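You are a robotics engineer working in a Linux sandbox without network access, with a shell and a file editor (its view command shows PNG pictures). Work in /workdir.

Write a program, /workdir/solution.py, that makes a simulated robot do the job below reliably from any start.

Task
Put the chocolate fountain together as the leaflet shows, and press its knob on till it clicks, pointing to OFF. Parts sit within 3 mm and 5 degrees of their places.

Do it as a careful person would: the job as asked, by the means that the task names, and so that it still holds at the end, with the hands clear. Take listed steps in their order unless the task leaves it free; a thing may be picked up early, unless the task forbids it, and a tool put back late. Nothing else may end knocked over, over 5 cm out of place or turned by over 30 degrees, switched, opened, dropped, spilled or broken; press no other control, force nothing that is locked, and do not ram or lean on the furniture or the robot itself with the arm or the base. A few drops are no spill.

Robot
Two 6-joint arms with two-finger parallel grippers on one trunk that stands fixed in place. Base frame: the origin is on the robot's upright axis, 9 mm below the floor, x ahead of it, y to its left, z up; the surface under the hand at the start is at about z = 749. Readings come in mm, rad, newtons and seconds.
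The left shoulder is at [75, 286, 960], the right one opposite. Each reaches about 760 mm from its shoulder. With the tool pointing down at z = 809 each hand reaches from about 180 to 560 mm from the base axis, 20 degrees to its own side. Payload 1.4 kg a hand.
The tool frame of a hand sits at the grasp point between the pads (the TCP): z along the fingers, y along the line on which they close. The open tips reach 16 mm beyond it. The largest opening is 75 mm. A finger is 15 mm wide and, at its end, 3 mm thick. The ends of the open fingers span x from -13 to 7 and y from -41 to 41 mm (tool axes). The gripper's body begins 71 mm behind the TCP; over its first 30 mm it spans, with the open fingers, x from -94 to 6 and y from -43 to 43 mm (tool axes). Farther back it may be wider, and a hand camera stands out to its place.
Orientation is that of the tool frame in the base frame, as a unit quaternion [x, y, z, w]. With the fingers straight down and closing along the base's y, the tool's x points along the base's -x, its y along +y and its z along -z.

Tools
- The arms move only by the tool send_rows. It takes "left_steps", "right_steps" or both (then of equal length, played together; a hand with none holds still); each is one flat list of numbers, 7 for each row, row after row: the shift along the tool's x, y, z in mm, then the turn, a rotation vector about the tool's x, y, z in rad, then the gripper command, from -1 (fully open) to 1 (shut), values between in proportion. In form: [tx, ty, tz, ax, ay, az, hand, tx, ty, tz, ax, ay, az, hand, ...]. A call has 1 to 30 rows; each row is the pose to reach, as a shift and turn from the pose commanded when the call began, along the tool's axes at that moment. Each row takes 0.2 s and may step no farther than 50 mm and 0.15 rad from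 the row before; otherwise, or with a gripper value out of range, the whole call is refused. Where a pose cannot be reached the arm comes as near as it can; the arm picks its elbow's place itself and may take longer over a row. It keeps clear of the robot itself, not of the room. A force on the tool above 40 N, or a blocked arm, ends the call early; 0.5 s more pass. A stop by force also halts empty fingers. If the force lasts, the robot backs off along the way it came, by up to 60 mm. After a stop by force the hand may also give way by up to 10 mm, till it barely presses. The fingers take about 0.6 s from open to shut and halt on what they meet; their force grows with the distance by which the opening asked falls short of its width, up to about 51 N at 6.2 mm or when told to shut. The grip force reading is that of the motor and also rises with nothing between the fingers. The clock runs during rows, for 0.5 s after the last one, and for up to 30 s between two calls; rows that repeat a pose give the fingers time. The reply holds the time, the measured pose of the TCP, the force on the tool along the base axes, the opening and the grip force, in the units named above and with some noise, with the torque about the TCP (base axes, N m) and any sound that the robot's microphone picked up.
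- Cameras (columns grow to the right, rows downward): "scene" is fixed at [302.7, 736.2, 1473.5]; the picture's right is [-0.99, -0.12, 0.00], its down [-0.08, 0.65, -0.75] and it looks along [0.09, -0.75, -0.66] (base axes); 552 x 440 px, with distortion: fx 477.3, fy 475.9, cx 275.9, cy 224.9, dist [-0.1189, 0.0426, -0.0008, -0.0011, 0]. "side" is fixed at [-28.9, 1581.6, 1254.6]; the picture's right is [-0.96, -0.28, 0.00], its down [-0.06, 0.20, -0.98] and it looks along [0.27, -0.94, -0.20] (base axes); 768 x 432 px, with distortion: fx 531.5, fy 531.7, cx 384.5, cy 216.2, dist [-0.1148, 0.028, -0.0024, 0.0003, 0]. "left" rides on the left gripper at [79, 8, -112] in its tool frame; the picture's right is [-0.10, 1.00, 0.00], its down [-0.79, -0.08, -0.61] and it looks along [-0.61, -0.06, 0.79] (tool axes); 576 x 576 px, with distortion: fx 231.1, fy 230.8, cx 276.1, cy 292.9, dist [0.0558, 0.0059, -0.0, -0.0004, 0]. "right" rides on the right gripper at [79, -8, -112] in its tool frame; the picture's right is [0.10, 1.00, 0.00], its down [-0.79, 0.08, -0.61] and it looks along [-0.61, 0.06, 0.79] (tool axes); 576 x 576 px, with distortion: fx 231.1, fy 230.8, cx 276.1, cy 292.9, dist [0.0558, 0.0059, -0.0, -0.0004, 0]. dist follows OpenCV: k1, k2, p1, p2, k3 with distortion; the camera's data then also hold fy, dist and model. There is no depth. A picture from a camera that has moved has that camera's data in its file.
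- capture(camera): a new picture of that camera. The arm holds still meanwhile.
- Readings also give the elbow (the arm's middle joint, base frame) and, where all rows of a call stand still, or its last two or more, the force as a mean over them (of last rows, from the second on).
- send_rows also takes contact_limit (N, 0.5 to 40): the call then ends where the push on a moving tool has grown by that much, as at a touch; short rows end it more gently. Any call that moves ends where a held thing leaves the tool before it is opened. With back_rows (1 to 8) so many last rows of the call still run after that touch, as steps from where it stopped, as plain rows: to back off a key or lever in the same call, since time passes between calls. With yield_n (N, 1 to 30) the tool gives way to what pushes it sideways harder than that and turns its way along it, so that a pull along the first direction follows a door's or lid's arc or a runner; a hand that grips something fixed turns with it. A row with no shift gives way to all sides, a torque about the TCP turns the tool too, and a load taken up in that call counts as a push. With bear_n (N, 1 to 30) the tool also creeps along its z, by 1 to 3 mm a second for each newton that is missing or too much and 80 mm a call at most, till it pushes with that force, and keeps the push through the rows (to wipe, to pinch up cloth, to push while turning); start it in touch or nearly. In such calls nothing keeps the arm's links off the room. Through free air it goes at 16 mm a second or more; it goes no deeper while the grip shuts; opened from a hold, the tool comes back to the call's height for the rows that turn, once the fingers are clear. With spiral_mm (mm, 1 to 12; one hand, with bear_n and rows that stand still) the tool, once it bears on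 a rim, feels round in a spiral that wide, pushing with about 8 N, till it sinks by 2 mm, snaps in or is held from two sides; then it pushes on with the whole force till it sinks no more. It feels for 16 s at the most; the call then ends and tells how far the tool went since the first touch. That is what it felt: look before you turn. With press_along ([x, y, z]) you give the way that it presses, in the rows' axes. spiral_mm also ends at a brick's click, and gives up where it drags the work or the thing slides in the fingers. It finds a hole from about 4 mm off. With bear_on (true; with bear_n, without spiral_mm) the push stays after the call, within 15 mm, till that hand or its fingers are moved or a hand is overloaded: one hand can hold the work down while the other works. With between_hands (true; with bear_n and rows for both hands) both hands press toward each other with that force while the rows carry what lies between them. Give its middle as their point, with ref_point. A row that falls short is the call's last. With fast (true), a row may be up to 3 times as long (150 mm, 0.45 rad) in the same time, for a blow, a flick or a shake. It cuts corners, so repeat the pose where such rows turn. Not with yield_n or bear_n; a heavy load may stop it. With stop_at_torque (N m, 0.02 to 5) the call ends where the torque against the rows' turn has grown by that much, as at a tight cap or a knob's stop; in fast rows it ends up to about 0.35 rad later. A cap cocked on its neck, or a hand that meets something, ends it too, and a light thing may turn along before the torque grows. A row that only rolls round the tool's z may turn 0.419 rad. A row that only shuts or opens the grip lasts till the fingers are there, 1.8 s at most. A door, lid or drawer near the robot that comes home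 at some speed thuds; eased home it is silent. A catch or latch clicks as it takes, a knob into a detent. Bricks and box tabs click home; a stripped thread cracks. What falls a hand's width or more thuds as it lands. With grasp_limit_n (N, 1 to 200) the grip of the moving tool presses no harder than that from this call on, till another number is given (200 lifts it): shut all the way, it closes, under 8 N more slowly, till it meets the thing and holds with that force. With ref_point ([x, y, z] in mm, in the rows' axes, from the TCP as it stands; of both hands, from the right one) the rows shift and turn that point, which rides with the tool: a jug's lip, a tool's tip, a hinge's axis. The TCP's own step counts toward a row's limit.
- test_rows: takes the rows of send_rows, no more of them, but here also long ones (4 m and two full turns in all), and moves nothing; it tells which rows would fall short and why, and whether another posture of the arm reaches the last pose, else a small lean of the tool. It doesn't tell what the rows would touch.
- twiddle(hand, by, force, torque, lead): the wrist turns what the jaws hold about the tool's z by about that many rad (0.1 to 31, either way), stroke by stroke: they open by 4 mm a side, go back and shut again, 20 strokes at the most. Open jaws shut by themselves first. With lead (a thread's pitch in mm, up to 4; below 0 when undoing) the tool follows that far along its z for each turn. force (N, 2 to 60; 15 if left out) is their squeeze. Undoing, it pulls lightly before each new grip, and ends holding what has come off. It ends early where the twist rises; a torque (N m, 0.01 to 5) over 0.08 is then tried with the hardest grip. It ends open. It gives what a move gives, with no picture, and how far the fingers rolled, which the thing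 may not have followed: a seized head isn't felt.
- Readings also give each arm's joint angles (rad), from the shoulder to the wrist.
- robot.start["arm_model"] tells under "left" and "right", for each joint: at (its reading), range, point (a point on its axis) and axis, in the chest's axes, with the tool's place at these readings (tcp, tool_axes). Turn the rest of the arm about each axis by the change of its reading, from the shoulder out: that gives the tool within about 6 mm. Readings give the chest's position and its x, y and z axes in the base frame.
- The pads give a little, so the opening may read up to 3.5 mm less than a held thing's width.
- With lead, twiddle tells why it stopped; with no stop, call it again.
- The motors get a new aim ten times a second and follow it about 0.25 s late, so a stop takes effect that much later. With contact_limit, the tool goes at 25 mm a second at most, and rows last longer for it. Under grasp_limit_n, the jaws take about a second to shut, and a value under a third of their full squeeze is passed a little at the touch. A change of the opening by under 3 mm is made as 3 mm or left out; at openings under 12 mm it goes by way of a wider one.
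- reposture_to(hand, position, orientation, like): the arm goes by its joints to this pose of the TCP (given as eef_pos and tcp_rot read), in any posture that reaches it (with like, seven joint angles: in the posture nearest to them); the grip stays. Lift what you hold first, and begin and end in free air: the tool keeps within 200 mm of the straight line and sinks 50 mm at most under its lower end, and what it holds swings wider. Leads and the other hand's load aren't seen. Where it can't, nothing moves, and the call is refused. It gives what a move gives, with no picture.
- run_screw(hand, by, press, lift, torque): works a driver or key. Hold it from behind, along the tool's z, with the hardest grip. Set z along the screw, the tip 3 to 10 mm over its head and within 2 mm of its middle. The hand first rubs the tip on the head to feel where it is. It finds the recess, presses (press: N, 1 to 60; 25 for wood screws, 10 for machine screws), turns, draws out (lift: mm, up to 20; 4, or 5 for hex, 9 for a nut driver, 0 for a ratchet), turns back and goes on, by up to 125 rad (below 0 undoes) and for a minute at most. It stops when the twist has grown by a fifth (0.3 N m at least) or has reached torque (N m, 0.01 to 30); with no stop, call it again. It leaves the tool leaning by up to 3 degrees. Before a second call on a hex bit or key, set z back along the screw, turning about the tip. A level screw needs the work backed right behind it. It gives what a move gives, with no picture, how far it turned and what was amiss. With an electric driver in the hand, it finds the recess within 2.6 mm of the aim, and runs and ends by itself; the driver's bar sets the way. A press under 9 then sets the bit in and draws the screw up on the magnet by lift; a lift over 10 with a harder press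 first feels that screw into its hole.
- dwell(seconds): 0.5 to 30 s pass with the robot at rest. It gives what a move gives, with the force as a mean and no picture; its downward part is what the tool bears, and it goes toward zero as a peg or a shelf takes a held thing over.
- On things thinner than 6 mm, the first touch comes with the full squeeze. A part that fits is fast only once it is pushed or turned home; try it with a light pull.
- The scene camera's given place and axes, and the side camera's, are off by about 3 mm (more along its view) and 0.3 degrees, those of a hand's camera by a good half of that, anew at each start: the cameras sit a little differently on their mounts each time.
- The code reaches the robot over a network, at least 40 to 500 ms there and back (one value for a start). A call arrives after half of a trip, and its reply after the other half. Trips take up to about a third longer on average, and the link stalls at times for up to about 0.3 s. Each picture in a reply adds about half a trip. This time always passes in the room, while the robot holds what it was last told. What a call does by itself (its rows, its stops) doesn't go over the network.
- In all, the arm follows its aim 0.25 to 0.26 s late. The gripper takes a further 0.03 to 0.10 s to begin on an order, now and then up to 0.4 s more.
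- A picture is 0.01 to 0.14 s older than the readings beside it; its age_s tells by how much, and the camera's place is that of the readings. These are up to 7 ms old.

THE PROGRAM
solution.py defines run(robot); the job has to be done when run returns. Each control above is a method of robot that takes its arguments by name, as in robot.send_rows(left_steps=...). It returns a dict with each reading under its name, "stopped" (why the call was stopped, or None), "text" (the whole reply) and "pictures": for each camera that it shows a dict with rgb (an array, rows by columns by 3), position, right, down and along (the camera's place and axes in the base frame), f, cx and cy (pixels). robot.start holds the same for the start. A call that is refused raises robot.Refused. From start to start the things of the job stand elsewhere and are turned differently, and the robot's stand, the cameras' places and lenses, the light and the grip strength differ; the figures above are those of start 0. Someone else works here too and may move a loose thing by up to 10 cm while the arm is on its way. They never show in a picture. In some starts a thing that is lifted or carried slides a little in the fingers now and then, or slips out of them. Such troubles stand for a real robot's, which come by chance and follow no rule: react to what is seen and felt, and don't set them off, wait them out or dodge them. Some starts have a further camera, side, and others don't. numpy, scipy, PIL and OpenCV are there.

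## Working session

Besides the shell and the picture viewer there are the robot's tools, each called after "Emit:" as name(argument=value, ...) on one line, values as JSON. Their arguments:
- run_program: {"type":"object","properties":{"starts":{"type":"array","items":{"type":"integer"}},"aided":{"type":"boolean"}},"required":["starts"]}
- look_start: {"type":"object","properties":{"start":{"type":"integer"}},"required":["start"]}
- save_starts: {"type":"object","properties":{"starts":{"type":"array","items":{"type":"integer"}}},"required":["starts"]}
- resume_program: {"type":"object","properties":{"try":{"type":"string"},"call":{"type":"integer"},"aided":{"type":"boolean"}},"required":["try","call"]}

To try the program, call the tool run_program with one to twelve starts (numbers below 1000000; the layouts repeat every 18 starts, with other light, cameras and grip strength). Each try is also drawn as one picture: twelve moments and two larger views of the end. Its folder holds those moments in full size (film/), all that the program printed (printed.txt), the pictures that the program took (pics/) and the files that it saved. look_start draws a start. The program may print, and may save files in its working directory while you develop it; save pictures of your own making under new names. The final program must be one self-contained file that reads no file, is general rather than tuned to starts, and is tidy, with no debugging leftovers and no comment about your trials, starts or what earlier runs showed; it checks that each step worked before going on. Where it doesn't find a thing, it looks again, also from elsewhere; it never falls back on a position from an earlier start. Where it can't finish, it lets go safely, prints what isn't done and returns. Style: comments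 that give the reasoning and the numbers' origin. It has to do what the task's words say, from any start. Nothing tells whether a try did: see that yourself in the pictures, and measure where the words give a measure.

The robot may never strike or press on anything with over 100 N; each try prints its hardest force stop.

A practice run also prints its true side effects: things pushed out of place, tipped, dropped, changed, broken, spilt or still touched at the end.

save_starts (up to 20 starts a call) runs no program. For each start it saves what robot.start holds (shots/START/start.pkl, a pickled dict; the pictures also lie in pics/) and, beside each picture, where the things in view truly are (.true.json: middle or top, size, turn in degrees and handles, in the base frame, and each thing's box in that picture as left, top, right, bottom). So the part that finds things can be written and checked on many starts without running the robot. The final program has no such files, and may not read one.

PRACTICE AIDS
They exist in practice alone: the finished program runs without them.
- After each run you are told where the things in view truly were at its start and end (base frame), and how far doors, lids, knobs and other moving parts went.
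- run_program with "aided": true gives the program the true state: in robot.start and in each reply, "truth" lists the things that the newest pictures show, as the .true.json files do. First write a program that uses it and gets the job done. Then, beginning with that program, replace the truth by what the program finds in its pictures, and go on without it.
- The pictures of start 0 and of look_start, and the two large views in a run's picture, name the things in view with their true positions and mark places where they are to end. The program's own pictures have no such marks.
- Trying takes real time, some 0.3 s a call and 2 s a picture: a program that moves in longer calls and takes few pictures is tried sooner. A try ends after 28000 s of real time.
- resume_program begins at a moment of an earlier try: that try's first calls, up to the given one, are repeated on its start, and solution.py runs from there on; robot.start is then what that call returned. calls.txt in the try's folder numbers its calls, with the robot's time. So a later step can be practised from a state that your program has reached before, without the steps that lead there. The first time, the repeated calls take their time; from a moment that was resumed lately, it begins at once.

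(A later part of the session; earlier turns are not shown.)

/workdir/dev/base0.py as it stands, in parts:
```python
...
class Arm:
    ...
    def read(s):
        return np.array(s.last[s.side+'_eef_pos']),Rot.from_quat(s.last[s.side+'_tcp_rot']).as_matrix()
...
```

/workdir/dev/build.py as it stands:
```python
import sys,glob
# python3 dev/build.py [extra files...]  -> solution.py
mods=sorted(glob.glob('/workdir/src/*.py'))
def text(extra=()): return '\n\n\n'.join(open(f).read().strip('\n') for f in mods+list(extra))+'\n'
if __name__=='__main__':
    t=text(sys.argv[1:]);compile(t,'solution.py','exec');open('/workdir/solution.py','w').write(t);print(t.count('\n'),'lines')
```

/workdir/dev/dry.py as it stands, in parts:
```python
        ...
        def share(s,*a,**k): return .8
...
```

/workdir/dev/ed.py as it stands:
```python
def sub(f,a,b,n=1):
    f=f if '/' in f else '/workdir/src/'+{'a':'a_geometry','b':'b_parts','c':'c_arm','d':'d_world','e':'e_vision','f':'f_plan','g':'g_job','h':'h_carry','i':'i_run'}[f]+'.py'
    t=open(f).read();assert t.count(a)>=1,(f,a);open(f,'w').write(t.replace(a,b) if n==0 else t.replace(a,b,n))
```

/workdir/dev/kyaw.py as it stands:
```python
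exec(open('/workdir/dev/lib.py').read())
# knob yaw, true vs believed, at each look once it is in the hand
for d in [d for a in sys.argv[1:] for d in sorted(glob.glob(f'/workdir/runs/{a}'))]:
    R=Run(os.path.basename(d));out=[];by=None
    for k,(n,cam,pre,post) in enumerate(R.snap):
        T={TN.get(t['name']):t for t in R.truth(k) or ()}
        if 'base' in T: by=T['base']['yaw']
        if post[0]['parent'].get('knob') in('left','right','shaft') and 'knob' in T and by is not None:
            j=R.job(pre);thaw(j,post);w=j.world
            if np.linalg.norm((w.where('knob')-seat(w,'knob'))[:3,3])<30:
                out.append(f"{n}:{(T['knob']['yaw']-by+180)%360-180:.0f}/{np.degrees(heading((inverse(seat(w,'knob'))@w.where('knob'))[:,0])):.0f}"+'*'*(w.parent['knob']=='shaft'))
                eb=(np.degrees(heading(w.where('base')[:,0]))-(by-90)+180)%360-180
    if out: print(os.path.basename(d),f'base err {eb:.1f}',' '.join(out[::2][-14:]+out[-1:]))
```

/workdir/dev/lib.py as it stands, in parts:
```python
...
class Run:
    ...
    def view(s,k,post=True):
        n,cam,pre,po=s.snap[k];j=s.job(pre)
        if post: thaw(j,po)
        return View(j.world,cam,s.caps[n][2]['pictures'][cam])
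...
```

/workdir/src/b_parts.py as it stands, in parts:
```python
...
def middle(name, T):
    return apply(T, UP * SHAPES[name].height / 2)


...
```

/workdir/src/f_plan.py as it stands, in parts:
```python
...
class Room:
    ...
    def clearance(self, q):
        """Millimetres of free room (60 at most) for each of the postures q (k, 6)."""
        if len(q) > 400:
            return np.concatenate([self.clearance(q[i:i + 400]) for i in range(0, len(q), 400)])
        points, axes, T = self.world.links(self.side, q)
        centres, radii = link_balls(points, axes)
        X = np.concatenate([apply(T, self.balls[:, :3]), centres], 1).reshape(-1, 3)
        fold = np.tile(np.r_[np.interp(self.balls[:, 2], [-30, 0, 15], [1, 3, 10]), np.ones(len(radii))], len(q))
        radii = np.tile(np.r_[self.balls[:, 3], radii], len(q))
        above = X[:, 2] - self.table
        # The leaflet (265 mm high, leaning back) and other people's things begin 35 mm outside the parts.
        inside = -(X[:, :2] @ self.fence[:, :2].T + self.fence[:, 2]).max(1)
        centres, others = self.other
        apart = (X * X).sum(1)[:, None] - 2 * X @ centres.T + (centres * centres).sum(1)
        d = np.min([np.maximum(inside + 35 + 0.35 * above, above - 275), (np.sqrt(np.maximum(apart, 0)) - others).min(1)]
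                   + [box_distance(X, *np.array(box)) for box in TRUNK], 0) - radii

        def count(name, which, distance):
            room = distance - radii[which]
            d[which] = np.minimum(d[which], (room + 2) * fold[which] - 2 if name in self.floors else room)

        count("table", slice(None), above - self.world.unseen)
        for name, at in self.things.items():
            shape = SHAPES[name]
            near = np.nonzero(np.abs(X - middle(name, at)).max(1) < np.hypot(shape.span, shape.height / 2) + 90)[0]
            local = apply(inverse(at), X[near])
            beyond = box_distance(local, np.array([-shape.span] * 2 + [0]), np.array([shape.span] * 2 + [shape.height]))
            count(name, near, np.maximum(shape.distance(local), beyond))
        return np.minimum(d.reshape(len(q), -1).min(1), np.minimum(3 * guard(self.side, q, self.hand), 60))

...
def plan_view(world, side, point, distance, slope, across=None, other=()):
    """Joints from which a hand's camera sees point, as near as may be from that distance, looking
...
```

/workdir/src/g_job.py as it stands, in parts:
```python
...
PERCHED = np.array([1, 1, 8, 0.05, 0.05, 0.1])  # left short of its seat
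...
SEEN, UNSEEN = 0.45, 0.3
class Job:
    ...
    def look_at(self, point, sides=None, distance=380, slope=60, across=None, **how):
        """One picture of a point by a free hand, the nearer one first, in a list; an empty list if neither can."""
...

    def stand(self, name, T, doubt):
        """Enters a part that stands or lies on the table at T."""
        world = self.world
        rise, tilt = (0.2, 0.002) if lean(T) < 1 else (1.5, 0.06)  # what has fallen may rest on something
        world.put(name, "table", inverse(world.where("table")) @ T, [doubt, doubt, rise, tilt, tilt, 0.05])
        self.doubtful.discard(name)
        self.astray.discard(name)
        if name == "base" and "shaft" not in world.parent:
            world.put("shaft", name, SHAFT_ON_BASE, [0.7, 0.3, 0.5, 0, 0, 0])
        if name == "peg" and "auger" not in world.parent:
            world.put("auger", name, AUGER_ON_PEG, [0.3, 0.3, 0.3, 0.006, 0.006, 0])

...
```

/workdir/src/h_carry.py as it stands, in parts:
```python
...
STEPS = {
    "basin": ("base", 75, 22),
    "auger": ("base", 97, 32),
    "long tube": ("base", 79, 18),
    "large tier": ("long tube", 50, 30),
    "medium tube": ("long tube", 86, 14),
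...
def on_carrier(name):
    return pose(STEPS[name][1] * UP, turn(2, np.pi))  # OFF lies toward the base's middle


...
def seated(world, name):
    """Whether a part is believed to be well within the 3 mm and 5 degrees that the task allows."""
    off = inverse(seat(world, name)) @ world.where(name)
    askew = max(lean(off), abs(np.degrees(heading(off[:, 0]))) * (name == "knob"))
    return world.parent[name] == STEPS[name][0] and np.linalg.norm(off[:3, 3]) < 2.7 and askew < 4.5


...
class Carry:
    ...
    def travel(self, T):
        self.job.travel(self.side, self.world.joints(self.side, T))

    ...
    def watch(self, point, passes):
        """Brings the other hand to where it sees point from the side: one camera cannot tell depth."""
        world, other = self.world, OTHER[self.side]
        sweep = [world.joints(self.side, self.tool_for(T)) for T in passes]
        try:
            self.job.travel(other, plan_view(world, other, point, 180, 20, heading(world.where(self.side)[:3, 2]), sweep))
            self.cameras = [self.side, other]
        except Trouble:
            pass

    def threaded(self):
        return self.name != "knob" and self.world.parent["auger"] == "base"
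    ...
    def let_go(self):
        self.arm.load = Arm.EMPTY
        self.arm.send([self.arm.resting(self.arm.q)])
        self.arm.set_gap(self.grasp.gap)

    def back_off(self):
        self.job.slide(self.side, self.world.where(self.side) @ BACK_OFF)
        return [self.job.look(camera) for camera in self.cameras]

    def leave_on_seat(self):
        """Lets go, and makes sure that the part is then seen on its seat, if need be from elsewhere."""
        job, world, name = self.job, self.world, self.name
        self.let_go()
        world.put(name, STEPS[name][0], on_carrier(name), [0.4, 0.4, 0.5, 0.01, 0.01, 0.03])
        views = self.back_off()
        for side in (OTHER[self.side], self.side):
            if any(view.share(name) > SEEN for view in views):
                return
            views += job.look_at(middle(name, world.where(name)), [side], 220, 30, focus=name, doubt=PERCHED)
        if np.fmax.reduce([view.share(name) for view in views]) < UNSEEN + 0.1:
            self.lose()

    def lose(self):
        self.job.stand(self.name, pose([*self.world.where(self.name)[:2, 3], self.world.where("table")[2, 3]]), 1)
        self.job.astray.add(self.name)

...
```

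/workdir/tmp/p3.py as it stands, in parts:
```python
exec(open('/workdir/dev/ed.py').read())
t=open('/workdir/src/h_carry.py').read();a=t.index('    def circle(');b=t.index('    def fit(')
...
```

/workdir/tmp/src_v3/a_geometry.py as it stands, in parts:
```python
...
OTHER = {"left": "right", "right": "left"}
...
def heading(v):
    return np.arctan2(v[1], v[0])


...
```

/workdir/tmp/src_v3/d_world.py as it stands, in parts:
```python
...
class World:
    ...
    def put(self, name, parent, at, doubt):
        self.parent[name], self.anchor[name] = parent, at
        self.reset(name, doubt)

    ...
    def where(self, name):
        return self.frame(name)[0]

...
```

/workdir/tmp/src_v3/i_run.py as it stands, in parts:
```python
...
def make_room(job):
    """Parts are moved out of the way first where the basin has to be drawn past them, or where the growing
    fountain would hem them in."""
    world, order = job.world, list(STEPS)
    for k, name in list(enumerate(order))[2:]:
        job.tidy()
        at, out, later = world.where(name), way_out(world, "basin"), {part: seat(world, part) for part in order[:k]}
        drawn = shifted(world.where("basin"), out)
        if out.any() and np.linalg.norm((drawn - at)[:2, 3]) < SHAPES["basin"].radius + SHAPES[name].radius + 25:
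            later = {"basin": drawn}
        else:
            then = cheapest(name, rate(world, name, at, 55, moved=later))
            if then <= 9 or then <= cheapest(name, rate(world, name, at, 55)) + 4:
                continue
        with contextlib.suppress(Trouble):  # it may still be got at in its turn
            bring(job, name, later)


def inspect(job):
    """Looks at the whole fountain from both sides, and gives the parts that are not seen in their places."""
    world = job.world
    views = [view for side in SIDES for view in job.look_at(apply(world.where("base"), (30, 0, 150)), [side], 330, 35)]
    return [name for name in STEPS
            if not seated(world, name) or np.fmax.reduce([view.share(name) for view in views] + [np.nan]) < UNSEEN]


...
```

View /workdir/tmp/a.png

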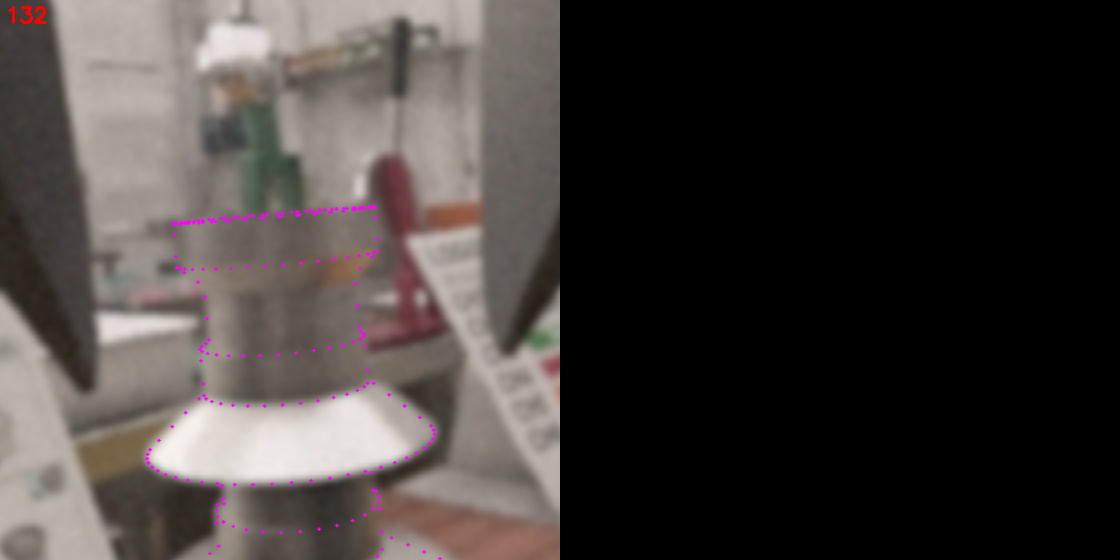

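```bash
cd /workdir && cat > tmp/p4.py <<'E'
exec(open('/workdir/dev/ed.py').read())
sub('h','''        """Lets go, and makes sure that the part is then seen on its seat, if need be from elsewhere."""
        job, world, name = self.job, self.world, self.name
        self.let_go()
        world.put(name, STEPS[name][0], on_carrier(name), [0.4, 0.4, 0.5, 0.01, 0.01, 0.03])
        views = self.back_off()
        for side in (OTHER[self.side], self.side):
            if any(view.share(name) > SEEN for view in views):
                return
            views += job.look_at(middle(name, world.where(name)), [side], 220, 30, focus=name, doubt=PERCHED)
        if np.fmax.reduce([view.share(name) for view in views]) < UNSEEN + 0.1:
            self.lose()
''','''        self.let_go()
        self.world.put(self.name, STEPS[self.name][0], on_carrier(self.name), [0.4, 0.4, 0.5, 0.01, 0.01, 0.03])
        if not self.job.sees(self.name, self.back_off(), OTHER[self.side]):
            self.lose()
''')
sub('g','''    def stand(self, name, T, doubt):''','''    def sees(self, name, views, side):
        """Whether a fitted part shows in its place: in these views, or else in closer ones by either hand."""
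        for camera, slope in ((side, 30), (OTHER[side], 40)):
            if not any(view.share(name) > SEEN for view in views):
                views += self.look_at(middle(name, self.world.where(name)), [camera], 220, slope, focus=name, doubt=PERCHED)
        return not np.fmax.reduce([view.share(name) for view in views] + [np.nan]) < UNSEEN + 0.1

    def stand(self, name, T, doubt):''')
sub('i','''    return [name for name in STEPS
            if not seated(world, name) or np.fmax.reduce([view.share(name) for view in views] + [np.nan]) < UNSEEN]
''','''    covered = [name for name in STEPS if name == "auger" or "tube" in name]  # each was seen before the next went on
    return [name for name in STEPS if not ((name in covered or job.sees(name, views, "left")) and seated(world, name))]
''')
sub('f','''        d = np.min([np.maximum(inside + 35 + 0.35 * above, above - 275), (np.sqrt(np.maximum(apart, 0)) - others).min(1)]
''','''        apart = (np.sqrt(np.maximum(apart, 0)) - others).min(1) - 20  # the robot's guard keeps its arms farther apart
        d = np.min([np.maximum(inside + 35 + 0.35 * above, above - 275), apart]
''')
E
python3 tmp/p4.py; sed -n 1,60p dev/dry.py | grep -n "push\|clicks" ; (python3 dev/dry.py 0 2 5 > tmp/d1.txt 2>&1 &  python3 dev/dry.py 3 10 14 > tmp/d2.txt 2>&1; wait); tail -n 12 tmp/d1.txt tmp/d2.txt | cut -c1-250
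```

```text
8:    if np.abs(s.push).max()>.03: s.clicks+=1
==> tmp/d1.txt <==
    ~~~~~~~~~~~^^^^^^^^^^^^
  File "/workdir/src/g_job.py", line 32, in travel
    self.arms[side].follow(np.vstack([room.line(a, b, 35) for a, b in zip(way, way[1:]) if not np.allclose(a, b)] or [q]))
    ~~~~~~~~~~~~~~~~~~~~~~^^^^^^^^^^^^^^^^^^^^^^^^^^^^^^^^^^^^^^^^^^^^^^^^^^^^^^^^^^^^^^^^^^^^^^^^^^^^^^^^^^^^^^^^^^^^^^^^
  File "/workdir/src/c_arm.py", line 97, in follow
    self.send(np.vstack([aims, aims[-1], aims[-1], self.resting(path[-1])]))
    ~~~~~~~~~^^^^^^^^^^^^^^^^^^^^^^^^^^^^^^^^^^^^^^^^^^^^^^^^^^^^^^^^^^^^^^^
  File "/workdir/dev/dry.py", line 8, in send
    if np.abs(s.push).max()>.03: s.clicks+=1
              ^^^^^^
AttributeError: 'Arm' object has no attribute 'push'
 5s cpu 0

==> tmp/d2.txt <==
    ~~~~~~~~~~~^^^^^^^^^^^^
  File "/workdir/src/g_job.py", line 32, in travel
    self.arms[side].follow(np.vstack([room.line(a, b, 35) for a, b in zip(way, way[1:]) if not np.allclose(a, b)] or [q]))
    ~~~~~~~~~~~~~~~~~~~~~~^^^^^^^^^^^^^^^^^^^^^^^^^^^^^^^^^^^^^^^^^^^^^^^^^^^^^^^^^^^^^^^^^^^^^^^^^^^^^^^^^^^^^^^^^^^^^^^^
  File "/workdir/src/c_arm.py", line 97, in follow
    self.send(np.vstack([aims, aims[-1], aims[-1], self.resting(path[-1])]))
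    ~~~~~~~~~^^^^^^^^^^^^^^^^^^^^^^^^^^^^^^^^^^^^^^^^^^^^^^^^^^^^^^^^^^^^^^^
  File "/workdir/dev/dry.py", line 8, in send
    if np.abs(s.push).max()>.03: s.clicks+=1
              ^^^^^^
AttributeError: 'Arm' object has no attribute 'push'
 4s cpu 0
```

```bash
cd /workdir && sed -i 's/np.abs(s.push).max()>.03/s.load[0]<-1/' dev/dry.py; (python3 dev/dry.py 0 2 5 > tmp/d1.txt 2>&1 &  python3 dev/dry.py 3 10 14 > tmp/d2.txt 2>&1; wait); tail -n 12 tmp/d1.txt tmp/d2.txt | cut -c1-350; python3 dev/build.py dev/hooks.py dev/stub.py dev/trace.py; df -h /workdir | tail -1; du -sh runs
```

```text
==> tmp/d1.txt <==
0 lotu:l10/3 lotu:l70/3 knob:r0w12y0/2 knob:r-25w32y112/8 !left view! 953s cpu 76
2 knob:l30w32y-90/3 knob:l-15w32y-120/8 923s cpu 66
5 base:r25/1 knob:r-30w32y105/12 923s cpu 30

==> tmp/d2.txt <==
3 knob:r0w12y180/2 knob:l-15w32y-128/7 912s cpu 63
10 shtu:r25/2 shtu:r50/2 knob:r-5w12y0/6 knob:r-15w32y120/7 !left view! 951s cpu 71
14 knob:r-25w32y112/11 !left view! 867s cpu 33
2107 lines
/dev/vda        252G  9.4G   72G  12% /
7.0G	runs
```

```bash
cd /workdir && sed -i 's/.min(1) - 20  # the robot/.min(1) - 0  # the robot/' src/f_plan.py; (python3 dev/dry.py 0 > tmp/d1.txt 2>&1 &  python3 dev/dry.py 14 10 > tmp/d2.txt 2>&1; wait); tail -n 12 tmp/d1.txt tmp/d2.txt | cut -c1-350; sed -i 's/.min(1) - 0  # the robot/.min(1) - 20  # the robot/' src/f_plan.py; cat dev/dry.py
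```

```text
==> tmp/d1.txt <==
0 lotu:l10/3 lotu:l70/3 knob:r0w12y0/2 knob:r-25w32y112/8 964s cpu 50

==> tmp/d2.txt <==
14 knob:r-25w32y112/11 !left view! 866s cpu 40
10 shtu:r25/2 shtu:r50/2 knob:r-5w12y0/6 knob:r-15w32y120/7 965s cpu 50
exec(open('/workdir/dev/lib.py').read())
# kinematic dry run with a perfect arm and no pictures: python3 dev/dry.py [starts]
import io,contextlib,collections
def send(s,aims,**k):
    aims=np.array(aims);s.robot.t+=len(aims)*.2+.8;s.aim=aims[-1];q=s.aim.copy()
    for _ in range(3): q=q+s.aim-s.resting(q)
    s.q=np.clip(q,Q_LOW,Q_HIGH);s.gap=max((1-s.grip)*37.5,s.robot.width)
    if s.load[0]<-1: s.clicks+=1
Arm.send=send
def one(i):
    st=pickle.load(open(f'/workdir/shots/{i}/start.pkl','rb'));R=FakeRobot(st);R.t=0;R.width=0;job=Job(R);w=job.world;W=shot_truth(i);out=[];t=time.time()
    w.x[w.slot['table']][2]=W['base'][2,3]-740
    for s in SIDES: w.x[w.slot[s+' root']][4]=-.016
    class V:
        def share(s,*a,**k): return .8
    def look(cam,*a,**k):
        v=V();v.seen=collections.defaultdict(lambda:(.8,100),{n:(.8,100) for n in w.parts()});v.absorb=lambda *a,**k:v.seen;v.camera=cam;return v
    def discover(views,names,*a,**k):
        for n in names: job.stand(n,W[n],1)
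    job.find_again=lambda n:(job.astray.discard(n),job.doubtful.discard(n))
    job.look=look;job.discover=discover
    ci=Carry.__init__
    def init(s,job,name,m): ci(s,job,name,m);R.width=m.grasp.width;out.append(f'{sn(name)}:{m.side[0]}{m.grasp.pitch}'+(f'w{m.grasp.width}y{np.degrees(heading(m.put[:,0])):.0f}' if name=='knob' else '')+f'/{m.cost:.0f}')
    Carry.__init__=init
    def tr(s,*a):
        f=sys._getframe(1);x=''
        if f.f_code.co_name=='route':
            L=f.f_locals;x=f" {sys._getframe(3).f_code.co_name} {L['spare']}";fr=freeze(job);pickle.dump(((fr[0],fr[1],{}),L['self'].side,L['ends']),open(f'/workdir/tmp/dry{i}.pkl','wb'))
        out.append('!'+a[0].replace('the ','').replace(' hand has no free','').replace('there is ','')+x+'!')
    Trouble.__init__=tr
    with contextlib.redirect_stdout(io.StringIO()) as buf:
        try:
            J=globals()['Job'];globals()['Job']=lambda r:job;run(R)
        except Trouble as e: out.append('FAILED at '+'/'.join(f'{f.name}:{f.lineno}' for f in traceback.extract_tb(e.__traceback__)[1:]))
        except Exception: out.append(traceback.format_exc())
    out+=["F:"+l for l in buf.getvalue().split("\n") if l.startswith(("Stopping","Not fit"))]
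    keep=[o for k,o in enumerate(out) if any(p[0] in '!FT' for p in out[k:k+2]) or o[:4] in('knob','base') or o[-3:-2]=='/' and int(o[-2:])>12 or sum(p[:4]==o[:4] for p in out)>1]
    return f"{i} {' '.join(keep)} {R.t:.0f}s cpu {time.time()-t:.0f}"
if __name__=='__main__':
    from multiprocessing import Pool
    with Pool(2,maxtasksperchild=1) as p:
        for r in p.imap(one,[int(a) for a in sys.argv[1:]] or LAYOUTS): print(r,flush=True)
```

```bash
cd /workdir && cat > tmp/p5.py <<'E'
exec(open('/workdir/dev/ed.py').read())
sub('f','''        apart = (np.sqrt(np.maximum(apart, 0)) - others).min(1) - 20  # the robot's guard keeps its arms farther apart
        d = np.min([np.maximum(inside + 35 + 0.35 * above, above - 275), apart]
''','''        d = np.min([np.maximum(inside + 35 + 0.35 * above, above - 275), (np.sqrt(np.maximum(apart, 0)) - others).min(1)]
''')
sub('h','''        try:
            self.job.travel(other, plan_view(world, other, point, 180, 20, heading(world.where(self.side)[:3, 2]), sweep))
            self.cameras = [self.side, other]
        except Trouble:
            pass
''','''        with contextlib.suppress(Trouble):
            q = plan_view(world, other, point, 180, 20, heading(world.where(self.side)[:3, 2]), sweep)
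            self.cameras = [self.side, other]
            self.job.travel(other, q)
''')
E
python3 tmp/p5.py; python3 dev/build.py dev/hooks.py dev/stub.py dev/trace.py
```

```text
2105 lines
```

Emit:
run_program(starts=[144,145,147,150,151,152,155,158,159,161], aided=true)

```text
start 144: the program ran to its end; ended at 1209 s after 451 calls; force stops 0; side effects: none; picture: runs/028_start144/film.png
truly, at the start (base frame, mm): fountain base middle [418.0, 21.0, 804.0], turned -95.0 degrees; fountain basin middle [420.0, 286.0, 759.0], turned -26.0 degrees; long column tube middle [260.0, 14.0, 789.0], turned -100.0 degrees; large fountain tier middle [301.0, -256.0, 757.0], turned -88.0 degrees; medium column tube middle [337.0, -99.0, 777.0], turned -151.0 degrees; medium fountain tier middle [529.0, -328.0, 755.0], turned 55.0 degrees; short column tube middle [599.0, 52.0, 769.0], turned -142.0 degrees; small fountain tier middle [600.0, 163.0, 753.0], turned -15.0 degrees; fountain crown middle [599.0, -53.0, 757.0], turned 36.0 degrees; fountain auger middle [473.0, -168.0, 845.0], turned -59.0 degrees; fountain knob middle [312.0, 137.0, 751.0], turned -71.0 degrees; green lead middle [319.0, -462.0, 742.0]; orange lead middle [308.0, -570.0, 742.0]; green plug middle [458.0, -449.0, 747.0], turned -95.0 degrees; green plug middle [453.0, -501.0, 747.0], turned -95.0 degrees; orange plug middle [448.0, -556.0, 747.0], turned -95.0 degrees
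truly, at the end (base frame, mm): fountain base middle [418.0, 21.0, 804.0], turned -95.0 degrees; fountain basin middle [458.0, 17.0, 834.0], turned -56.0 degrees; long column tube middle [458.0, 17.0, 868.0], turned -151.0 degrees; large fountain tier middle [459.0, 17.0, 886.0], turned -39.0 degrees; medium column tube middle [459.0, 17.0, 942.0], turned -162.0 degrees; medium fountain tier middle [459.0, 17.0, 950.0], turned 103.0 degrees; short column tube middle [459.0, 17.0, 996.0], turned -79.0 degrees; small fountain tier middle [460.0, 17.0, 998.0], turned -32.0 degrees; fountain crown middle [459.0, 17.0, 1030.0], turned -6.0 degrees; fountain auger middle [457.0, 17.0, 932.0], turned -39.0 degrees; fountain knob middle [334.0, 28.0, 784.0], turned -95.0 degrees
truly, parts that move: date tag printer roll cover turns from 0 (shut) to 100 (open) degrees: -0 at the start, -0 to -0 on the way, -0 at the end

start 145: the program ran to its end; ended at 1095 s after 409 calls; force stops 0; side effects: none; picture: runs/028_start145/film.png
truly, at the start (base frame, mm): fountain base middle [479.0, -224.0, 808.0], turned -99.0 degrees; fountain basin middle [369.0, 45.0, 764.0], turned 106.0 degrees; long column tube middle [524.0, -45.0, 794.0], turned -158.0 degrees; large fountain tier middle [274.0, -520.0, 762.0], turned -173.0 degrees; medium column tube middle [570.0, -545.0, 782.0], turned 174.0 degrees; medium fountain tier middle [445.0, -470.0, 760.0], turned -99.0 degrees; short column tube middle [361.0, -355.0, 774.0], turned -6.0 degrees; small fountain tier middle [578.0, 56.0, 758.0], turned 80.0 degrees; fountain crown middle [446.0, -358.0, 762.0], turned -91.0 degrees; fountain auger middle [573.0, -391.0, 850.0], turned -71.0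 degrees; fountain knob middle [300.0, -178.0, 756.0], turned 4.0 degrees; drying peg middle [573.0, -391.0, 762.0], turned -71.0 degrees; green lead middle [292.0, -669.0, 747.0]; green plug middle [432.0, -665.0, 751.0], turned -99.0 degrees; green plug middle [424.0, -716.0, 751.0], turned -99.0 degrees
truly, at the end (base frame, mm): fountain base middle [479.0, -224.0, 808.0], turned -99.0 degrees; fountain basin middle [519.0, -231.0, 839.0], turned 65.0 degrees; long column tube middle [518.0, -230.0, 873.0], turned -169.0 degrees; large fountain tier middle [518.0, -230.0, 891.0], turned -130.0 degrees; medium column tube middle [519.0, -230.0, 947.0], turned -150.0 degrees; medium fountain tier middle [519.0, -230.0, 955.0], turned -72.0 degrees; short column tube middle [519.0, -230.0, 1001.0], turned 22.0 degrees; small fountain tier middle [520.0, -230.0, 1003.0], turned 55.0 degrees; fountain crown middle [520.0, -230.0, 1035.0], turned -125.0 degrees; fountain auger middle [518.0, -231.0, 937.0], turned -56.0 degrees; fountain knob middle [396.0, -211.0, 789.0], turned -99.0 degrees
truly, parts that move: date tag printer roll cover turns from 0 (shut) to 100 (open) degrees: -0 at the start, -0 to -0 on the way, -0 at the end

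start 147: the program ran to its end; ended at 1168 s after 415 calls; force stops 0; side effects: none; picture: runs/028_start147/film.png
truly, at the start (base frame, mm): fountain base middle [370.0, 138.0, 809.0], turned -78.0 degrees; fountain basin middle [304.0, 326.0, 764.0], turned 14.0 degrees; long column tube middle [538.0, 194.0, 794.0], turned 72.0 degrees; large fountain tier middle [339.0, -257.0, 762.0], turned -3.0 degrees; medium column tube middle [558.0, 17.0, 782.0], turned 134.0 degrees; medium fountain tier middle [426.0, -44.0, 760.0], turned -94.0 degrees; short column tube middle [319.0, -76.0, 774.0], turned -49.0 degrees; small fountain tier middle [515.0, 366.0, 758.0], turned -172.0 degrees; fountain crown middle [702.0, -62.0, 762.0], turned -169.0 degrees; fountain auger middle [609.0, -84.0, 850.0], turned -79.0 degrees; fountain knob middle [244.0, -22.0, 756.0], turned 126.0 degrees; green lead middle [423.0, -372.0, 747.0]; orange lead middle [444.0, -478.0, 747.0]; green plug middle [563.0, -370.0, 752.0], turned -79.0 degrees; orange plug middle [575.0, -425.0, 752.0], turned -79.0 degrees; green plug middle [553.0, -319.0, 752.0], turned -79.0 degrees
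truly, at the end (base frame, mm): fountain base middle [370.0, 138.0, 809.0], turned -78.0 degrees; fountain basin middle [409.0, 146.0, 840.0], turned 25.0 degrees; long column tube middle [409.0, 146.0, 874.0], turned 114.0 degrees; large fountain tier middle [410.0, 146.0, 892.0], turned 15.0 degrees; medium column tube middle [410.0, 147.0, 948.0], turned 131.0 degrees; medium fountain tier middle [410.0, 146.0, 956.0], turned -89.0 degrees; short column tube middle [410.0, 147.0, 1001.0], turned -4.0 degrees; small fountain tier middle [411.0, 146.0, 1003.0], turned 156.0 degrees; fountain crown middle [411.0, 148.0, 1035.0], turned -140.0 degrees; fountain auger middle [409.0, 147.0, 937.0], turned -54.0 degrees; fountain knob middle [288.0, 120.0, 790.0], turned -78.0 degrees
truly, parts that move: date tag printer roll cover turns from 0 (shut) to 100 (open) degrees: 14.4 at the start, 14.4 to 14.4 on the way, 14.4 at the end

start 150: the program ran to its end; ended at 993 s after 368 calls; force stops 0; side effects: none; picture: runs/028_start150/film.png
truly, at the start (base frame, mm): fountain base middle [428.0, 249.0, 804.0], turned -56.0 degrees; fountain basin middle [265.0, 370.0, 759.0], turned -57.0 degrees; long column tube middle [649.0, 206.0, 789.0], turned -160.0 degrees; large fountain tier middle [565.0, -128.0, 757.0], turned -144.0 degrees; medium column tube middle [330.0, 91.0, 777.0], turned 112.0 degrees; medium fountain tier middle [543.0, 73.0, 755.0], turned 123.0 degrees; short column tube middle [574.0, 360.0, 769.0], turned 83.0 degrees; small fountain tier middle [366.0, 535.0, 753.0], turned 108.0 degrees; fountain crown middle [449.0, 440.0, 757.0], turned -177.0 degrees; fountain auger middle [686.0, 30.0, 845.0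], turned -40.0 degrees; fountain knob middle [406.0, 24.0, 751.0], turned -159.0 degrees; fountain leaflet middle [682.0, 489.0, 872.0], turned -52.0 degrees
truly, at the end (base frame, mm): fountain base middle [428.0, 249.0, 804.0], turned -56.0 degrees; fountain basin middle [462.0, 272.0, 834.0], turned -119.0 degrees; long column tube middle [462.0, 271.0, 868.0], turned 167.0 degrees; large fountain tier middle [463.0, 271.0, 886.0], turned -81.0 degrees; medium column tube middle [462.0, 271.0, 942.0], turned 153.0 degrees; medium fountain tier middle [463.0, 270.0, 950.0], turned 129.0 degrees; short column tube middle [463.0, 271.0, 996.0], turned 140.0 degrees; small fountain tier middle [463.0, 271.0, 998.0], turned 59.0 degrees; fountain crown middle [463.0, 271.0, 1030.0], turned 179.0 degrees; fountain auger middle [461.0, 271.0, 932.0], turned -19.0 degrees; fountain knob middle [358.0, 203.0, 784.0], turned -61.0 degrees
truly, parts that move: date tag printer roll cover turns from 0 (shut) to 100 (open) degrees: 10.5 at the start, 10.5 to 10.5 on the way, 10.5 at the end

start 151: the program ran to its end; ended at 1204 s after 397 calls; force stops 0; side effects: none; picture: runs/028_start151/film.png
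truly, at the start (base frame, mm): fountain base middle [390.0, -26.0, 798.0], turned -86.0 degrees; fountain basin middle [379.0, 290.0, 754.0], turned 82.0 degrees; long column tube middle [521.0, 107.0, 784.0], turned 131.0 degrees; large fountain tier middle [258.0, -274.0, 752.0], turned 159.0 degrees; medium column tube middle [609.0, 2.0, 772.0], turned -158.0 degrees; medium fountain tier middle [445.0, -266.0, 750.0], turned 75.0 degrees; short column tube middle [566.0, -134.0, 764.0], turned 93.0 degrees; small fountain tier middle [522.0, 206.0, 748.0], turned -97.0 degrees; fountain crown middle [618.0, 123.0, 752.0], turned 4.0 degrees; fountain auger middle [583.0, -298.0, 840.0], turned -111.0 degrees; fountain knob middle [422.0, 118.0, 746.0], turned -61.0 degrees
truly, at the end (base frame, mm): fountain base middle [390.0, -26.0, 798.0], turned -86.0 degrees; fountain basin middle [431.0, -24.0, 829.0], turned 50.0 degrees; long column tube middle [430.0, -23.0, 863.0], turned 127.0 degrees; large fountain tier middle [430.0, -24.0, 881.0], turned -139.0 degrees; medium column tube middle [430.0, -23.0, 937.0], turned -132.0 degrees; medium fountain tier middle [431.0, -22.0, 945.0], turned 101.0 degrees; short column tube middle [431.0, -22.0, 991.0], turned 97.0 degrees; small fountain tier middle [431.0, -23.0, 993.0], turned -129.0 degrees; fountain crown middle [431.0, -23.0, 1025.0], turned -15.0 degrees; fountain auger middle [430.0, -23.0, 927.0], turned -77.0 degrees; fountain knob middle [306.0, -32.0, 779.0], turned -87.0 degrees
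truly, parts that move: date tag printer roll cover turns from 0 (shut) to 100 (open) degrees: -0 at the start, -0 to -0 on the way, -0 at the end

start 152: the program ran to its end; ended at 1273 s after 407 calls; force stops 0; side effects: none; picture: runs/028_start152/film.png
truly, at the start (base frame, mm): fountain base middle [452.0, -126.0, 811.0], turned -106.0 degrees; fountain basin middle [461.0, 135.0, 767.0], turned -102.0 degrees; long column tube middle [589.0, 53.0, 797.0], turned -92.0 degrees; large fountain tier middle [276.0, -327.0, 765.0], turned -100.0 degrees; medium column tube middle [256.0, -174.0, 785.0], turned -2.0 degrees; medium fountain tier middle [470.0, -451.0, 763.0], turned -42.0 degrees; short column tube middle [281.0, -53.0, 777.0], turned 31.0 degrees; small fountain tier middle [632.0, 179.0, 761.0], turned -105.0 degrees; fountain crown middle [582.0, -304.0, 765.0], turned 2.0 degrees; fountain auger middle [471.0, -286.0, 853.0], turned -77.0 degrees; fountain knob middle [307.0, 101.0, 759.0], turned 66.0 degrees; green lead middle [275.0, -560.0, 750.0]; orange lead middle [251.0, -665.0, 750.0]; green plug middle [415.0, -565.0, 754.0], turned -103.0 degrees; green plug middle [404.0, -615.0, 754.0], turned -103.0 degrees; orange plug middle [391.0, -670.0, 754.0], turned -103.0 degrees
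truly, at the end (base frame, mm): fountain base middle [452.0, -126.0, 811.0], turned -106.0 degrees; fountain basin middle [491.0, -136.0, 842.0], turned -122.0 degrees; long column tube middle [491.0, -136.0, 876.0], turned -105.0 degrees; large fountain tier middle [492.0, -136.0, 894.0], turned -163.0 degrees; medium column tube middle [492.0, -136.0, 950.0], turned -62.0 degrees; medium fountain tier middle [492.0, -136.0, 958.0], turned 3.0 degrees; short column tube middle [492.0, -137.0, 1004.0], turned -30.0 degrees; small fountain tier middle [492.0, -137.0, 1006.0], turned -140.0 degrees; fountain crown middle [493.0, -137.0, 1038.0], turned 8.0 degrees; fountain auger middle [490.0, -137.0, 940.0], turned -59.0 degrees; fountain knob middle [371.0, -103.0, 792.0], turned -106.0 degrees
truly, parts that move: date tag printer roll cover turns from 0 (shut) to 100 (open) degrees: -0 at the start, -0 to -0 on the way, -0 at the end

start 155: the program ran to its end; ended at 1090 s after 401 calls; force stops 0; side effects: none; picture: runs/028_start155/film.png
truly, at the start (base frame, mm): fountain base middle [406.0, -58.0, 796.0], turned -105.0 degrees; fountain basin middle [341.0, 164.0, 751.0], turned -100.0 degrees; long column tube middle [554.0, -194.0, 781.0], turned 76.0 degrees; large fountain tier middle [245.0, -387.0, 749.0], turned 154.0 degrees; medium column tube middle [247.0, -241.0, 769.0], turned -63.0 degrees; medium fountain tier middle [397.0, -430.0, 747.0], turned -99.0 degrees; short column tube middle [608.0, -23.0, 761.0], turned 1.0 degrees; small fountain tier middle [566.0, 147.0, 745.0], turned 17.0 degrees; fountain crown middle [536.0, -326.0, 749.0], turned 164.0 degrees; fountain auger middle [645.0, -296.0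, 837.0], turned -96.0 degrees; fountain knob middle [254.0, 29.0, 743.0], turned -32.0 degrees; green lead middle [253.0, -519.0, 734.0]; orange lead middle [234.0, -626.0, 734.0]; green plug middle [393.0, -517.0, 739.0], turned -100.0 degrees; green plug middle [384.0, -569.0, 739.0], turned -100.0 degrees; orange plug middle [374.0, -624.0, 739.0], turned -100.0 degrees
truly, at the end (base frame, mm): fountain base middle [406.0, -58.0, 796.0], turned -105.0 degrees; fountain basin middle [445.0, -68.0, 826.0], turned -129.0 degrees; long column tube middle [445.0, -68.0, 860.0], turned 69.0 degrees; large fountain tier middle [446.0, -68.0, 878.0], turned -24.0 degrees; medium column tube middle [446.0, -68.0, 934.0], turned -24.0 degrees; medium fountain tier middle [446.0, -68.0, 942.0], turned -45.0 degrees; short column tube middle [446.0, -69.0, 988.0], turned 17.0 degrees; small fountain tier middle [447.0, -69.0, 990.0], turned -4.0 degrees; fountain crown middle [447.0, -69.0, 1022.0], turned -166.0 degrees; fountain auger middle [444.0, -68.0, 924.0], turned -68.0 degrees; fountain knob middle [325.0, -37.0, 776.0], turned -105.0 degrees
truly, parts that move: date tag printer roll cover turns from 0 (shut) to 100 (open) degrees: -0 at the start, -0 to -0 on the way, -0 at the end

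start 158: the program ran to its end; ended at 1095 s after 396 calls; force stops 0; side effects: none; picture: runs/028_start158/film.png
truly, at the start (base frame, mm): fountain base middle [365.0, -21.0, 812.0], turned -86.0 degrees; fountain basin middle [290.0, 208.0, 767.0], turned -98.0 degrees; long column tube middle [465.0, 166.0, 797.0], turned -113.0 degrees; large fountain tier middle [345.0, -332.0, 765.0], turned -76.0 degrees; medium column tube middle [345.0, -185.0, 785.0], turned -100.0 degrees; medium fountain tier middle [489.0, -264.0, 763.0], turned -79.0 degrees; short column tube middle [526.0, 74.0, 777.0], turned -132.0 degrees; small fountain tier middle [469.0, 285.0, 761.0], turned -151.0 degrees; fountain crown middle [572.0, -17.0, 765.0], turned -93.0 degrees; fountain auger middle [588.0, -207.0, 853.0], turned -92.0 degrees; fountain knob middle [467.0, -142.0, 759.0], turned 107.0 degrees; green lead middle [406.0, -527.0, 750.0]; orange lead middle [423.0, -634.0, 750.0]; green plug middle [538.0, -480.0, 754.0], turned -81.0 degrees; green plug middle [546.0, -531.0, 754.0], turned -81.0 degrees; orange plug middle [555.0, -586.0, 754.0], turned -81.0 degrees
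truly, at the end (base frame, mm): fountain base middle [365.0, -21.0, 812.0], turned -86.0 degrees; fountain basin middle [404.0, -17.0, 842.0], turned -127.0 degrees; long column tube middle [405.0, -19.0, 876.0], turned -153.0 degrees; large fountain tier middle [405.0, -19.0, 894.0], turned -4.0 degrees; medium column tube middle [405.0, -18.0, 950.0], turned -96.0 degrees; medium fountain tier middle [405.0, -18.0, 958.0], turned -45.0 degrees; short column tube middle [405.0, -19.0, 1004.0], turned -154.0 degrees; small fountain tier middle [405.0, -19.0, 1006.0], turned 168.0 degrees; fountain crown middle [405.0, -19.0, 1038.0], turned -147.0 degrees; fountain auger middle [404.0, -18.0, 940.0], turned -65.0 degrees; fountain knob middle [281.0, -27.0, 792.0], turned -86.0 degrees
truly, parts that move: date tag printer roll cover turns from 0 (shut) to 100 (open) degrees: -0 at the start, -0 to -0 on the way, -0 at the end

start 159: the program ran to its end; ended at 1289 s after 422 calls; force stops 0; side effects: none; picture: runs/028_start159/film.png
truly, at the start (base frame, mm): fountain base middle [393.0, -201.0, 808.0], turned -82.0 degrees; fountain basin middle [396.0, 72.0, 763.0], turned -54.0 degrees; long column tube middle [610.0, -19.0, 793.0], turned -27.0 degrees; large fountain tier middle [273.0, -470.0, 761.0], turned -129.0 degrees; medium column tube middle [473.0, -372.0, 781.0], turned 102.0 degrees; medium fountain tier middle [506.0, -490.0, 759.0], turned 80.0 degrees; short column tube middle [595.0, -176.0, 773.0], turned -47.0 degrees; small fountain tier middle [609.0, 97.0, 757.0], turned -166.0 degrees; fountain crown middle [571.0, -252.0, 761.0], turned 77.0 degrees; fountain auger middle [652.0, -391.0, 849.0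], turned -110.0 degrees; fountain knob middle [231.0, -139.0, 755.0], turned -96.0 degrees; green lead middle [310.0, -656.0, 746.0]; orange lead middle [299.0, -764.0, 746.0]; green plug middle [449.0, -643.0, 751.0], turned -95.0 degrees; green plug middle [444.0, -695.0, 751.0], turned -95.0 degrees; orange plug middle [439.0, -750.0, 751.0], turned -95.0 degrees
truly, at the end (base frame, mm): fountain base middle [393.0, -201.0, 808.0], turned -82.0 degrees; fountain basin middle [433.0, -195.0, 838.0], turned -95.0 degrees; long column tube middle [433.0, -195.0, 872.0], turned -43.0 degrees; large fountain tier middle [433.0, -194.0, 890.0], turned 105.0 degrees; medium column tube middle [433.0, -195.0, 946.0], turned 127.0 degrees; medium fountain tier middle [433.0, -194.0, 954.0], turned 126.0 degrees; short column tube middle [434.0, -195.0, 1000.0], turned -106.0 degrees; small fountain tier middle [435.0, -195.0, 1002.0], turned 169.0 degrees; fountain crown middle [434.0, -195.0, 1034.0], turned 9.0 degrees; fountain auger middle [432.0, -195.0, 936.0], turned -91.0 degrees; fountain knob middle [309.0, -212.0, 788.0], turned -83.0 degrees
truly, parts that move: date tag printer roll cover turns from 0 (shut) to 100 (open) degrees: -0 at the start, -0 to -0 on the way, -0 at the end

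start 161: the program ran to its end; ended at 1081 s after 390 calls; force stops 0; side effects: none; picture: runs/028_start161/film.png
truly, at the start (base frame, mm): fountain base middle [467.0, 114.0, 809.0], turned -79.0 degrees; fountain basin middle [353.0, 318.0, 765.0], turned -83.0 degrees; long column tube middle [641.0, 202.0, 795.0], turned 121.0 degrees; large fountain tier middle [402.0, -210.0, 762.0], turned -169.0 degrees; medium column tube middle [315.0, 66.0, 783.0], turned -180.0 degrees; medium fountain tier middle [587.0, -146.0, 761.0], turned -176.0 degrees; short column tube middle [492.0, -47.0, 775.0], turned -177.0 degrees; small fountain tier middle [549.0, 299.0, 759.0], turned 37.0 degrees; fountain crown middle [648.0, -8.0, 763.0], turned 108.0 degrees; fountain auger middle [741.0, -19.0, 851.0], turned -84.0 degrees; fountain knob middle [375.0, -55.0, 757.0], turned 136.0 degrees; green lead middle [505.0, -378.0, 747.0]; orange lead middle [525.0, -484.0, 747.0]; green plug middle [645.0, -377.0, 752.0], turned -79.0 degrees; green plug middle [636.0, -326.0, 752.0], turned -79.0 degrees; orange plug middle [656.0, -432.0, 752.0], turned -79.0 degrees
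truly, at the end (base frame, mm): fountain base middle [467.0, 114.0, 809.0], turned -79.0 degrees; fountain basin middle [507.0, 121.0, 840.0], turned -132.0 degrees; long column tube middle [507.0, 121.0, 874.0], turned 146.0 degrees; large fountain tier middle [506.0, 121.0, 892.0], turned -79.0 degrees; medium column tube middle [507.0, 121.0, 948.0], turned -152.0 degrees; medium fountain tier middle [508.0, 121.0, 956.0], turned -152.0 degrees; short column tube middle [507.0, 121.0, 1002.0], turned 161.0 degrees; small fountain tier middle [508.0, 120.0, 1004.0], turned 16.0 degrees; fountain crown middle [507.0, 121.0, 1036.0], turned 122.0 degrees; fountain auger middle [506.0, 121.0, 938.0], turned -67.0 degrees; fountain knob middle [384.0, 98.0, 790.0], turned -78.0 degrees
truly, parts that move: date tag printer roll cover turns from 0 (shut) to 100 (open) degrees: -0 at the start, -0 to -0 on the way, -0 at the end
```

```bash
cd /workdir; rm -rf tmp/src_v4; cp -r src tmp/src_v4; dev/sum '028*' 120; python3 dev/kyaw.py '028*'; grep -h -E "Not fit|put together" runs/028*/printed.txt | sort | uniq -c; n=$(grep -m1 "FIT knob" runs/028_start150/printed.txt | awk '{print $1}'); dev/lg 028_start150 $n 999 150 | sed 's/ trim.*//'
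```

```text
== 028_start144 END 451 1208.9 cpu 145.132
@ba ** MOVED at call 31 basin [420. 286. 759.] -> [427. 280. 759.] tilt 0;@kn !! knob has shifted too far in fingers; [call 436 ['heard: snap'] None ]; 
== 028_start145 END 409 1095.2 cpu 132.800
@ba ** MOVED at call 32 basin [369. 45. 764.] -> [374. 44. 764.] tilt 1;@lati 173 508s FIND_AGAIN base;@kn [call 393 ['heard: snap'] None ]; 
== 028_start147 END 415 1167.5 cpu 139.905
 !! left hand has no free view;@ba ** MOVED at call 44 basin [304. 326. 764.] -> [308. 331. 765.] tilt 1;@kn [call 399 ['heard: snap'] None ]; 
== 028_start150 END 368 992.9 cpu 133.2328
@ba ** MOVED at call 31 basin [265. 370. 759.] -> [269. 369. 759.] tilt 0;@kn [call 354 ['heard: snap'] None ]; 
== 028_start151 END 397 1203.8 cpu 137.286
@ba ** MOVED at call 32 basin [379. 290. 754.] -> [382. 296. 755.] tilt 1;@smti ** MOVED at call 265 small tier [522. 206. 748.] -> [458. 282. 748.] tilt 0; !! small tier missing; 269 838s FIND_AGAIN small tier;@kn [call 381 ['heard: snap'] None ]; 
== 028_start152 END 407 1272.8 cpu 135.501
@ba ** MOVED at call 31 basin [461. 135. 767.] -> [459. 141. 768.] tilt 1;@smti [call 279 ['stopped in row 7 (left hand): held thing left tool; commanded pose is now measured one'] stopped in row 7 (; !! left arm was stopped: stopped in row 7 (left hand): held thing left tool; commanded pose is now measured one; 283 918s FIND_AGAIN small tier;@kn [call 391 ['heard: snap'] None ]; 
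== 028_start155 END 401 1090.2 cpu 137.502
@ba ** MOVED at call 32 basin [341. 164. 751.] -> [345. 161. 752.] tilt 1;@kn [call 385 ['heard: snap'] None ]; 
== 028_start158 END 396 1094.7 cpu 138.114
@ba ** MOVED at call 31 basin [290. 208. 767.] -> [297. 209. 768.] tilt 1;@shtu ** MOVED at call 235 short tube [526. 74. 777.] -> [530. 173. 777.] tilt 0; !! short tube missing; 240 694s FIND_AGAIN short tube;@kn [call 380 ['heard: snap'] None ]; 
== 028_start159 END 422 1288.8 cpu 133.183
@ba ** MOVED at call 32 basin [396. 72. 763.] -> [399. 69. 763.] tilt 0;@kn [call 406 ['heard: snap'] None ]; 
== 028_start161 END 390 1081.0 cpu 134.591
@ba ** MOVED at call 31 basin [353. 318. 765.] -> [361. 314. 765.] tilt 0;@kn [call 375 ['heard: snap'] None ]; 
028_start144 base err -0.4 355:1/0 362:1/1 385:-8/0 387:-8/0 421:0/0 424:0/0 441:0/0* 447:0/0* 450:0/0*
028_start145 base err -0.8 376:-1/-0 380:-1/-0 398:0/0* 405:0/0* 408:0/0*
028_start147 base err 0.2 386:0/0 389:0/-0 404:0/-0* 411:0/-0* 414:0/-0*
028_start150 base err 0.1 338:-5/-0 342:-3/2 359:-5/0* 364:-5/0* 367:-5/0*
028_start151 base err -0.0 362:0/0 366:0/1 386:-1/-1* 393:-1/-1* 396:-1/-1*
028_start152 base err 0.2 375:0/-0 380:0/0 396:0/-1* 403:0/-1* 406:0/-1*
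028_start155 base err 0.3 372:0/0 376:0/1 390:0/0* 397:0/0* 400:0/0*
028_start158 base err -0.1 365:0/-0 370:0/-1 385:0/-1* 392:0/-1* 395:0/-1*
028_start159 base err 0.1 387:0/0 393:0/0 411:-1/-1* 418:-1/-1* 421:-1/-1*
028_start161 base err -0.6 359:0/1 364:0/-0 380:1/0* 386:1/0* 389:1/1*
     10 The fountain is put together, with its knob at OFF.
 330 898s look#111 right peg:85/33 knob:71/80 | knob[5 -0 0]
 330 898s FIT knob right p50 y30 w32 c8 cpu 129
 334 909s look#112 right base:48/104 basin:66/48 lati:78/54 knob:67/81
 335 909s look#113 left base:51/124 basin:68/131 lati:61/34 knob:69/26
 337 921s ease right [1.9 -1.6 1.1] rel [0.7 -2.4 17.1] lean 0.0 yaw -0.2
 338 921s look#114 right base:50/110 shaft:76/21 basin:64/54 knob:65/81
 339 921s look#115 left base:40/119 basin:67/131 lati:59/35 knob:59/21
 340 926s ease right [1 0.2 1.7] rel [0.9 -0.4 17.7] lean 0.2 yaw 1.0
 341 929s ease right [0.3 -0.4 -0.8] rel [0 -0.5 12.2] lean 0.2 yaw 1.3
 342 929s look#116 right base:51/114 shaft:83/23 basin:54/55 knob:67/81
 343 929s look#117 left base:44/117 basin:66/131 lati:61/34 knob:64/20
 343 929s PRESS knob right p50 y30 w32 c8 cpu 132
 344 932s ease right [0.1 -1.1 -0.1] rel [-0.6 -1 6.9] lean 0.2 yaw 1.2
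 345 934s ease right [0.4 -1 -1.2] rel [-0.3 -1.1 5.8] lean 0.0 yaw 1.3
 345 934s RUB knob right p50 y30 w32 c8 cpu 132
 348 950s ease right [0.1 -1.5 -4.9] rel [-0.5 -0.4 2.1] lean 0.4 yaw 0.3
 349 951s ease right [0.3 0 -0.3] rel [-0.3 -0.6 1.8] lean 0.5 yaw 0.2
 350 953s ease right [0.3 0.3 -0.2] rel [-0.1 -0.4 1.8] lean 0.3 yaw 0.3
 351 954s ease right [0.2 -0.1 -0.6] rel [-0.4 -0.6 1.5] lean 0.5 yaw 0.3
 352 956s ease right [-0.1 -0.7 -1.1] rel [-1 -0.9 1 ] lean 0.7 yaw 0.3
 353 957s ease right [-0.7 0.2 -0.9] rel [-1 0.1 1.1] lean 0.7 yaw 0.4
 [call 354 send_rows ['heard: snap'] None ]
 354 958s ease right [-0.3 0.1 -1.8] rel [-0.7 -0.1 0.3] lean 0.5 yaw 0.1
 357 gap 42 -> 42.2
 359 966s look#118 right base:52/112 basin:53/58 lati:72/39 knob:65/68
 360 966s look#119 left base:44/118 basin:67/131 lati:64/35 knob:37/50
 364 979s look#120 left base:67/79 basin:83/149 lati:67/77 meti:60/70 smti:67/68 crown:65/92 knob:56/43
 367 988s look#121 right base:65/42 basin:88/154 lati:68/83 meti:72/76 smti:67/49 crown:34/56 knob:73/22
The fountain is put together, with its knob at OFF.
END 368 992.9 cpu 133.232857684
```

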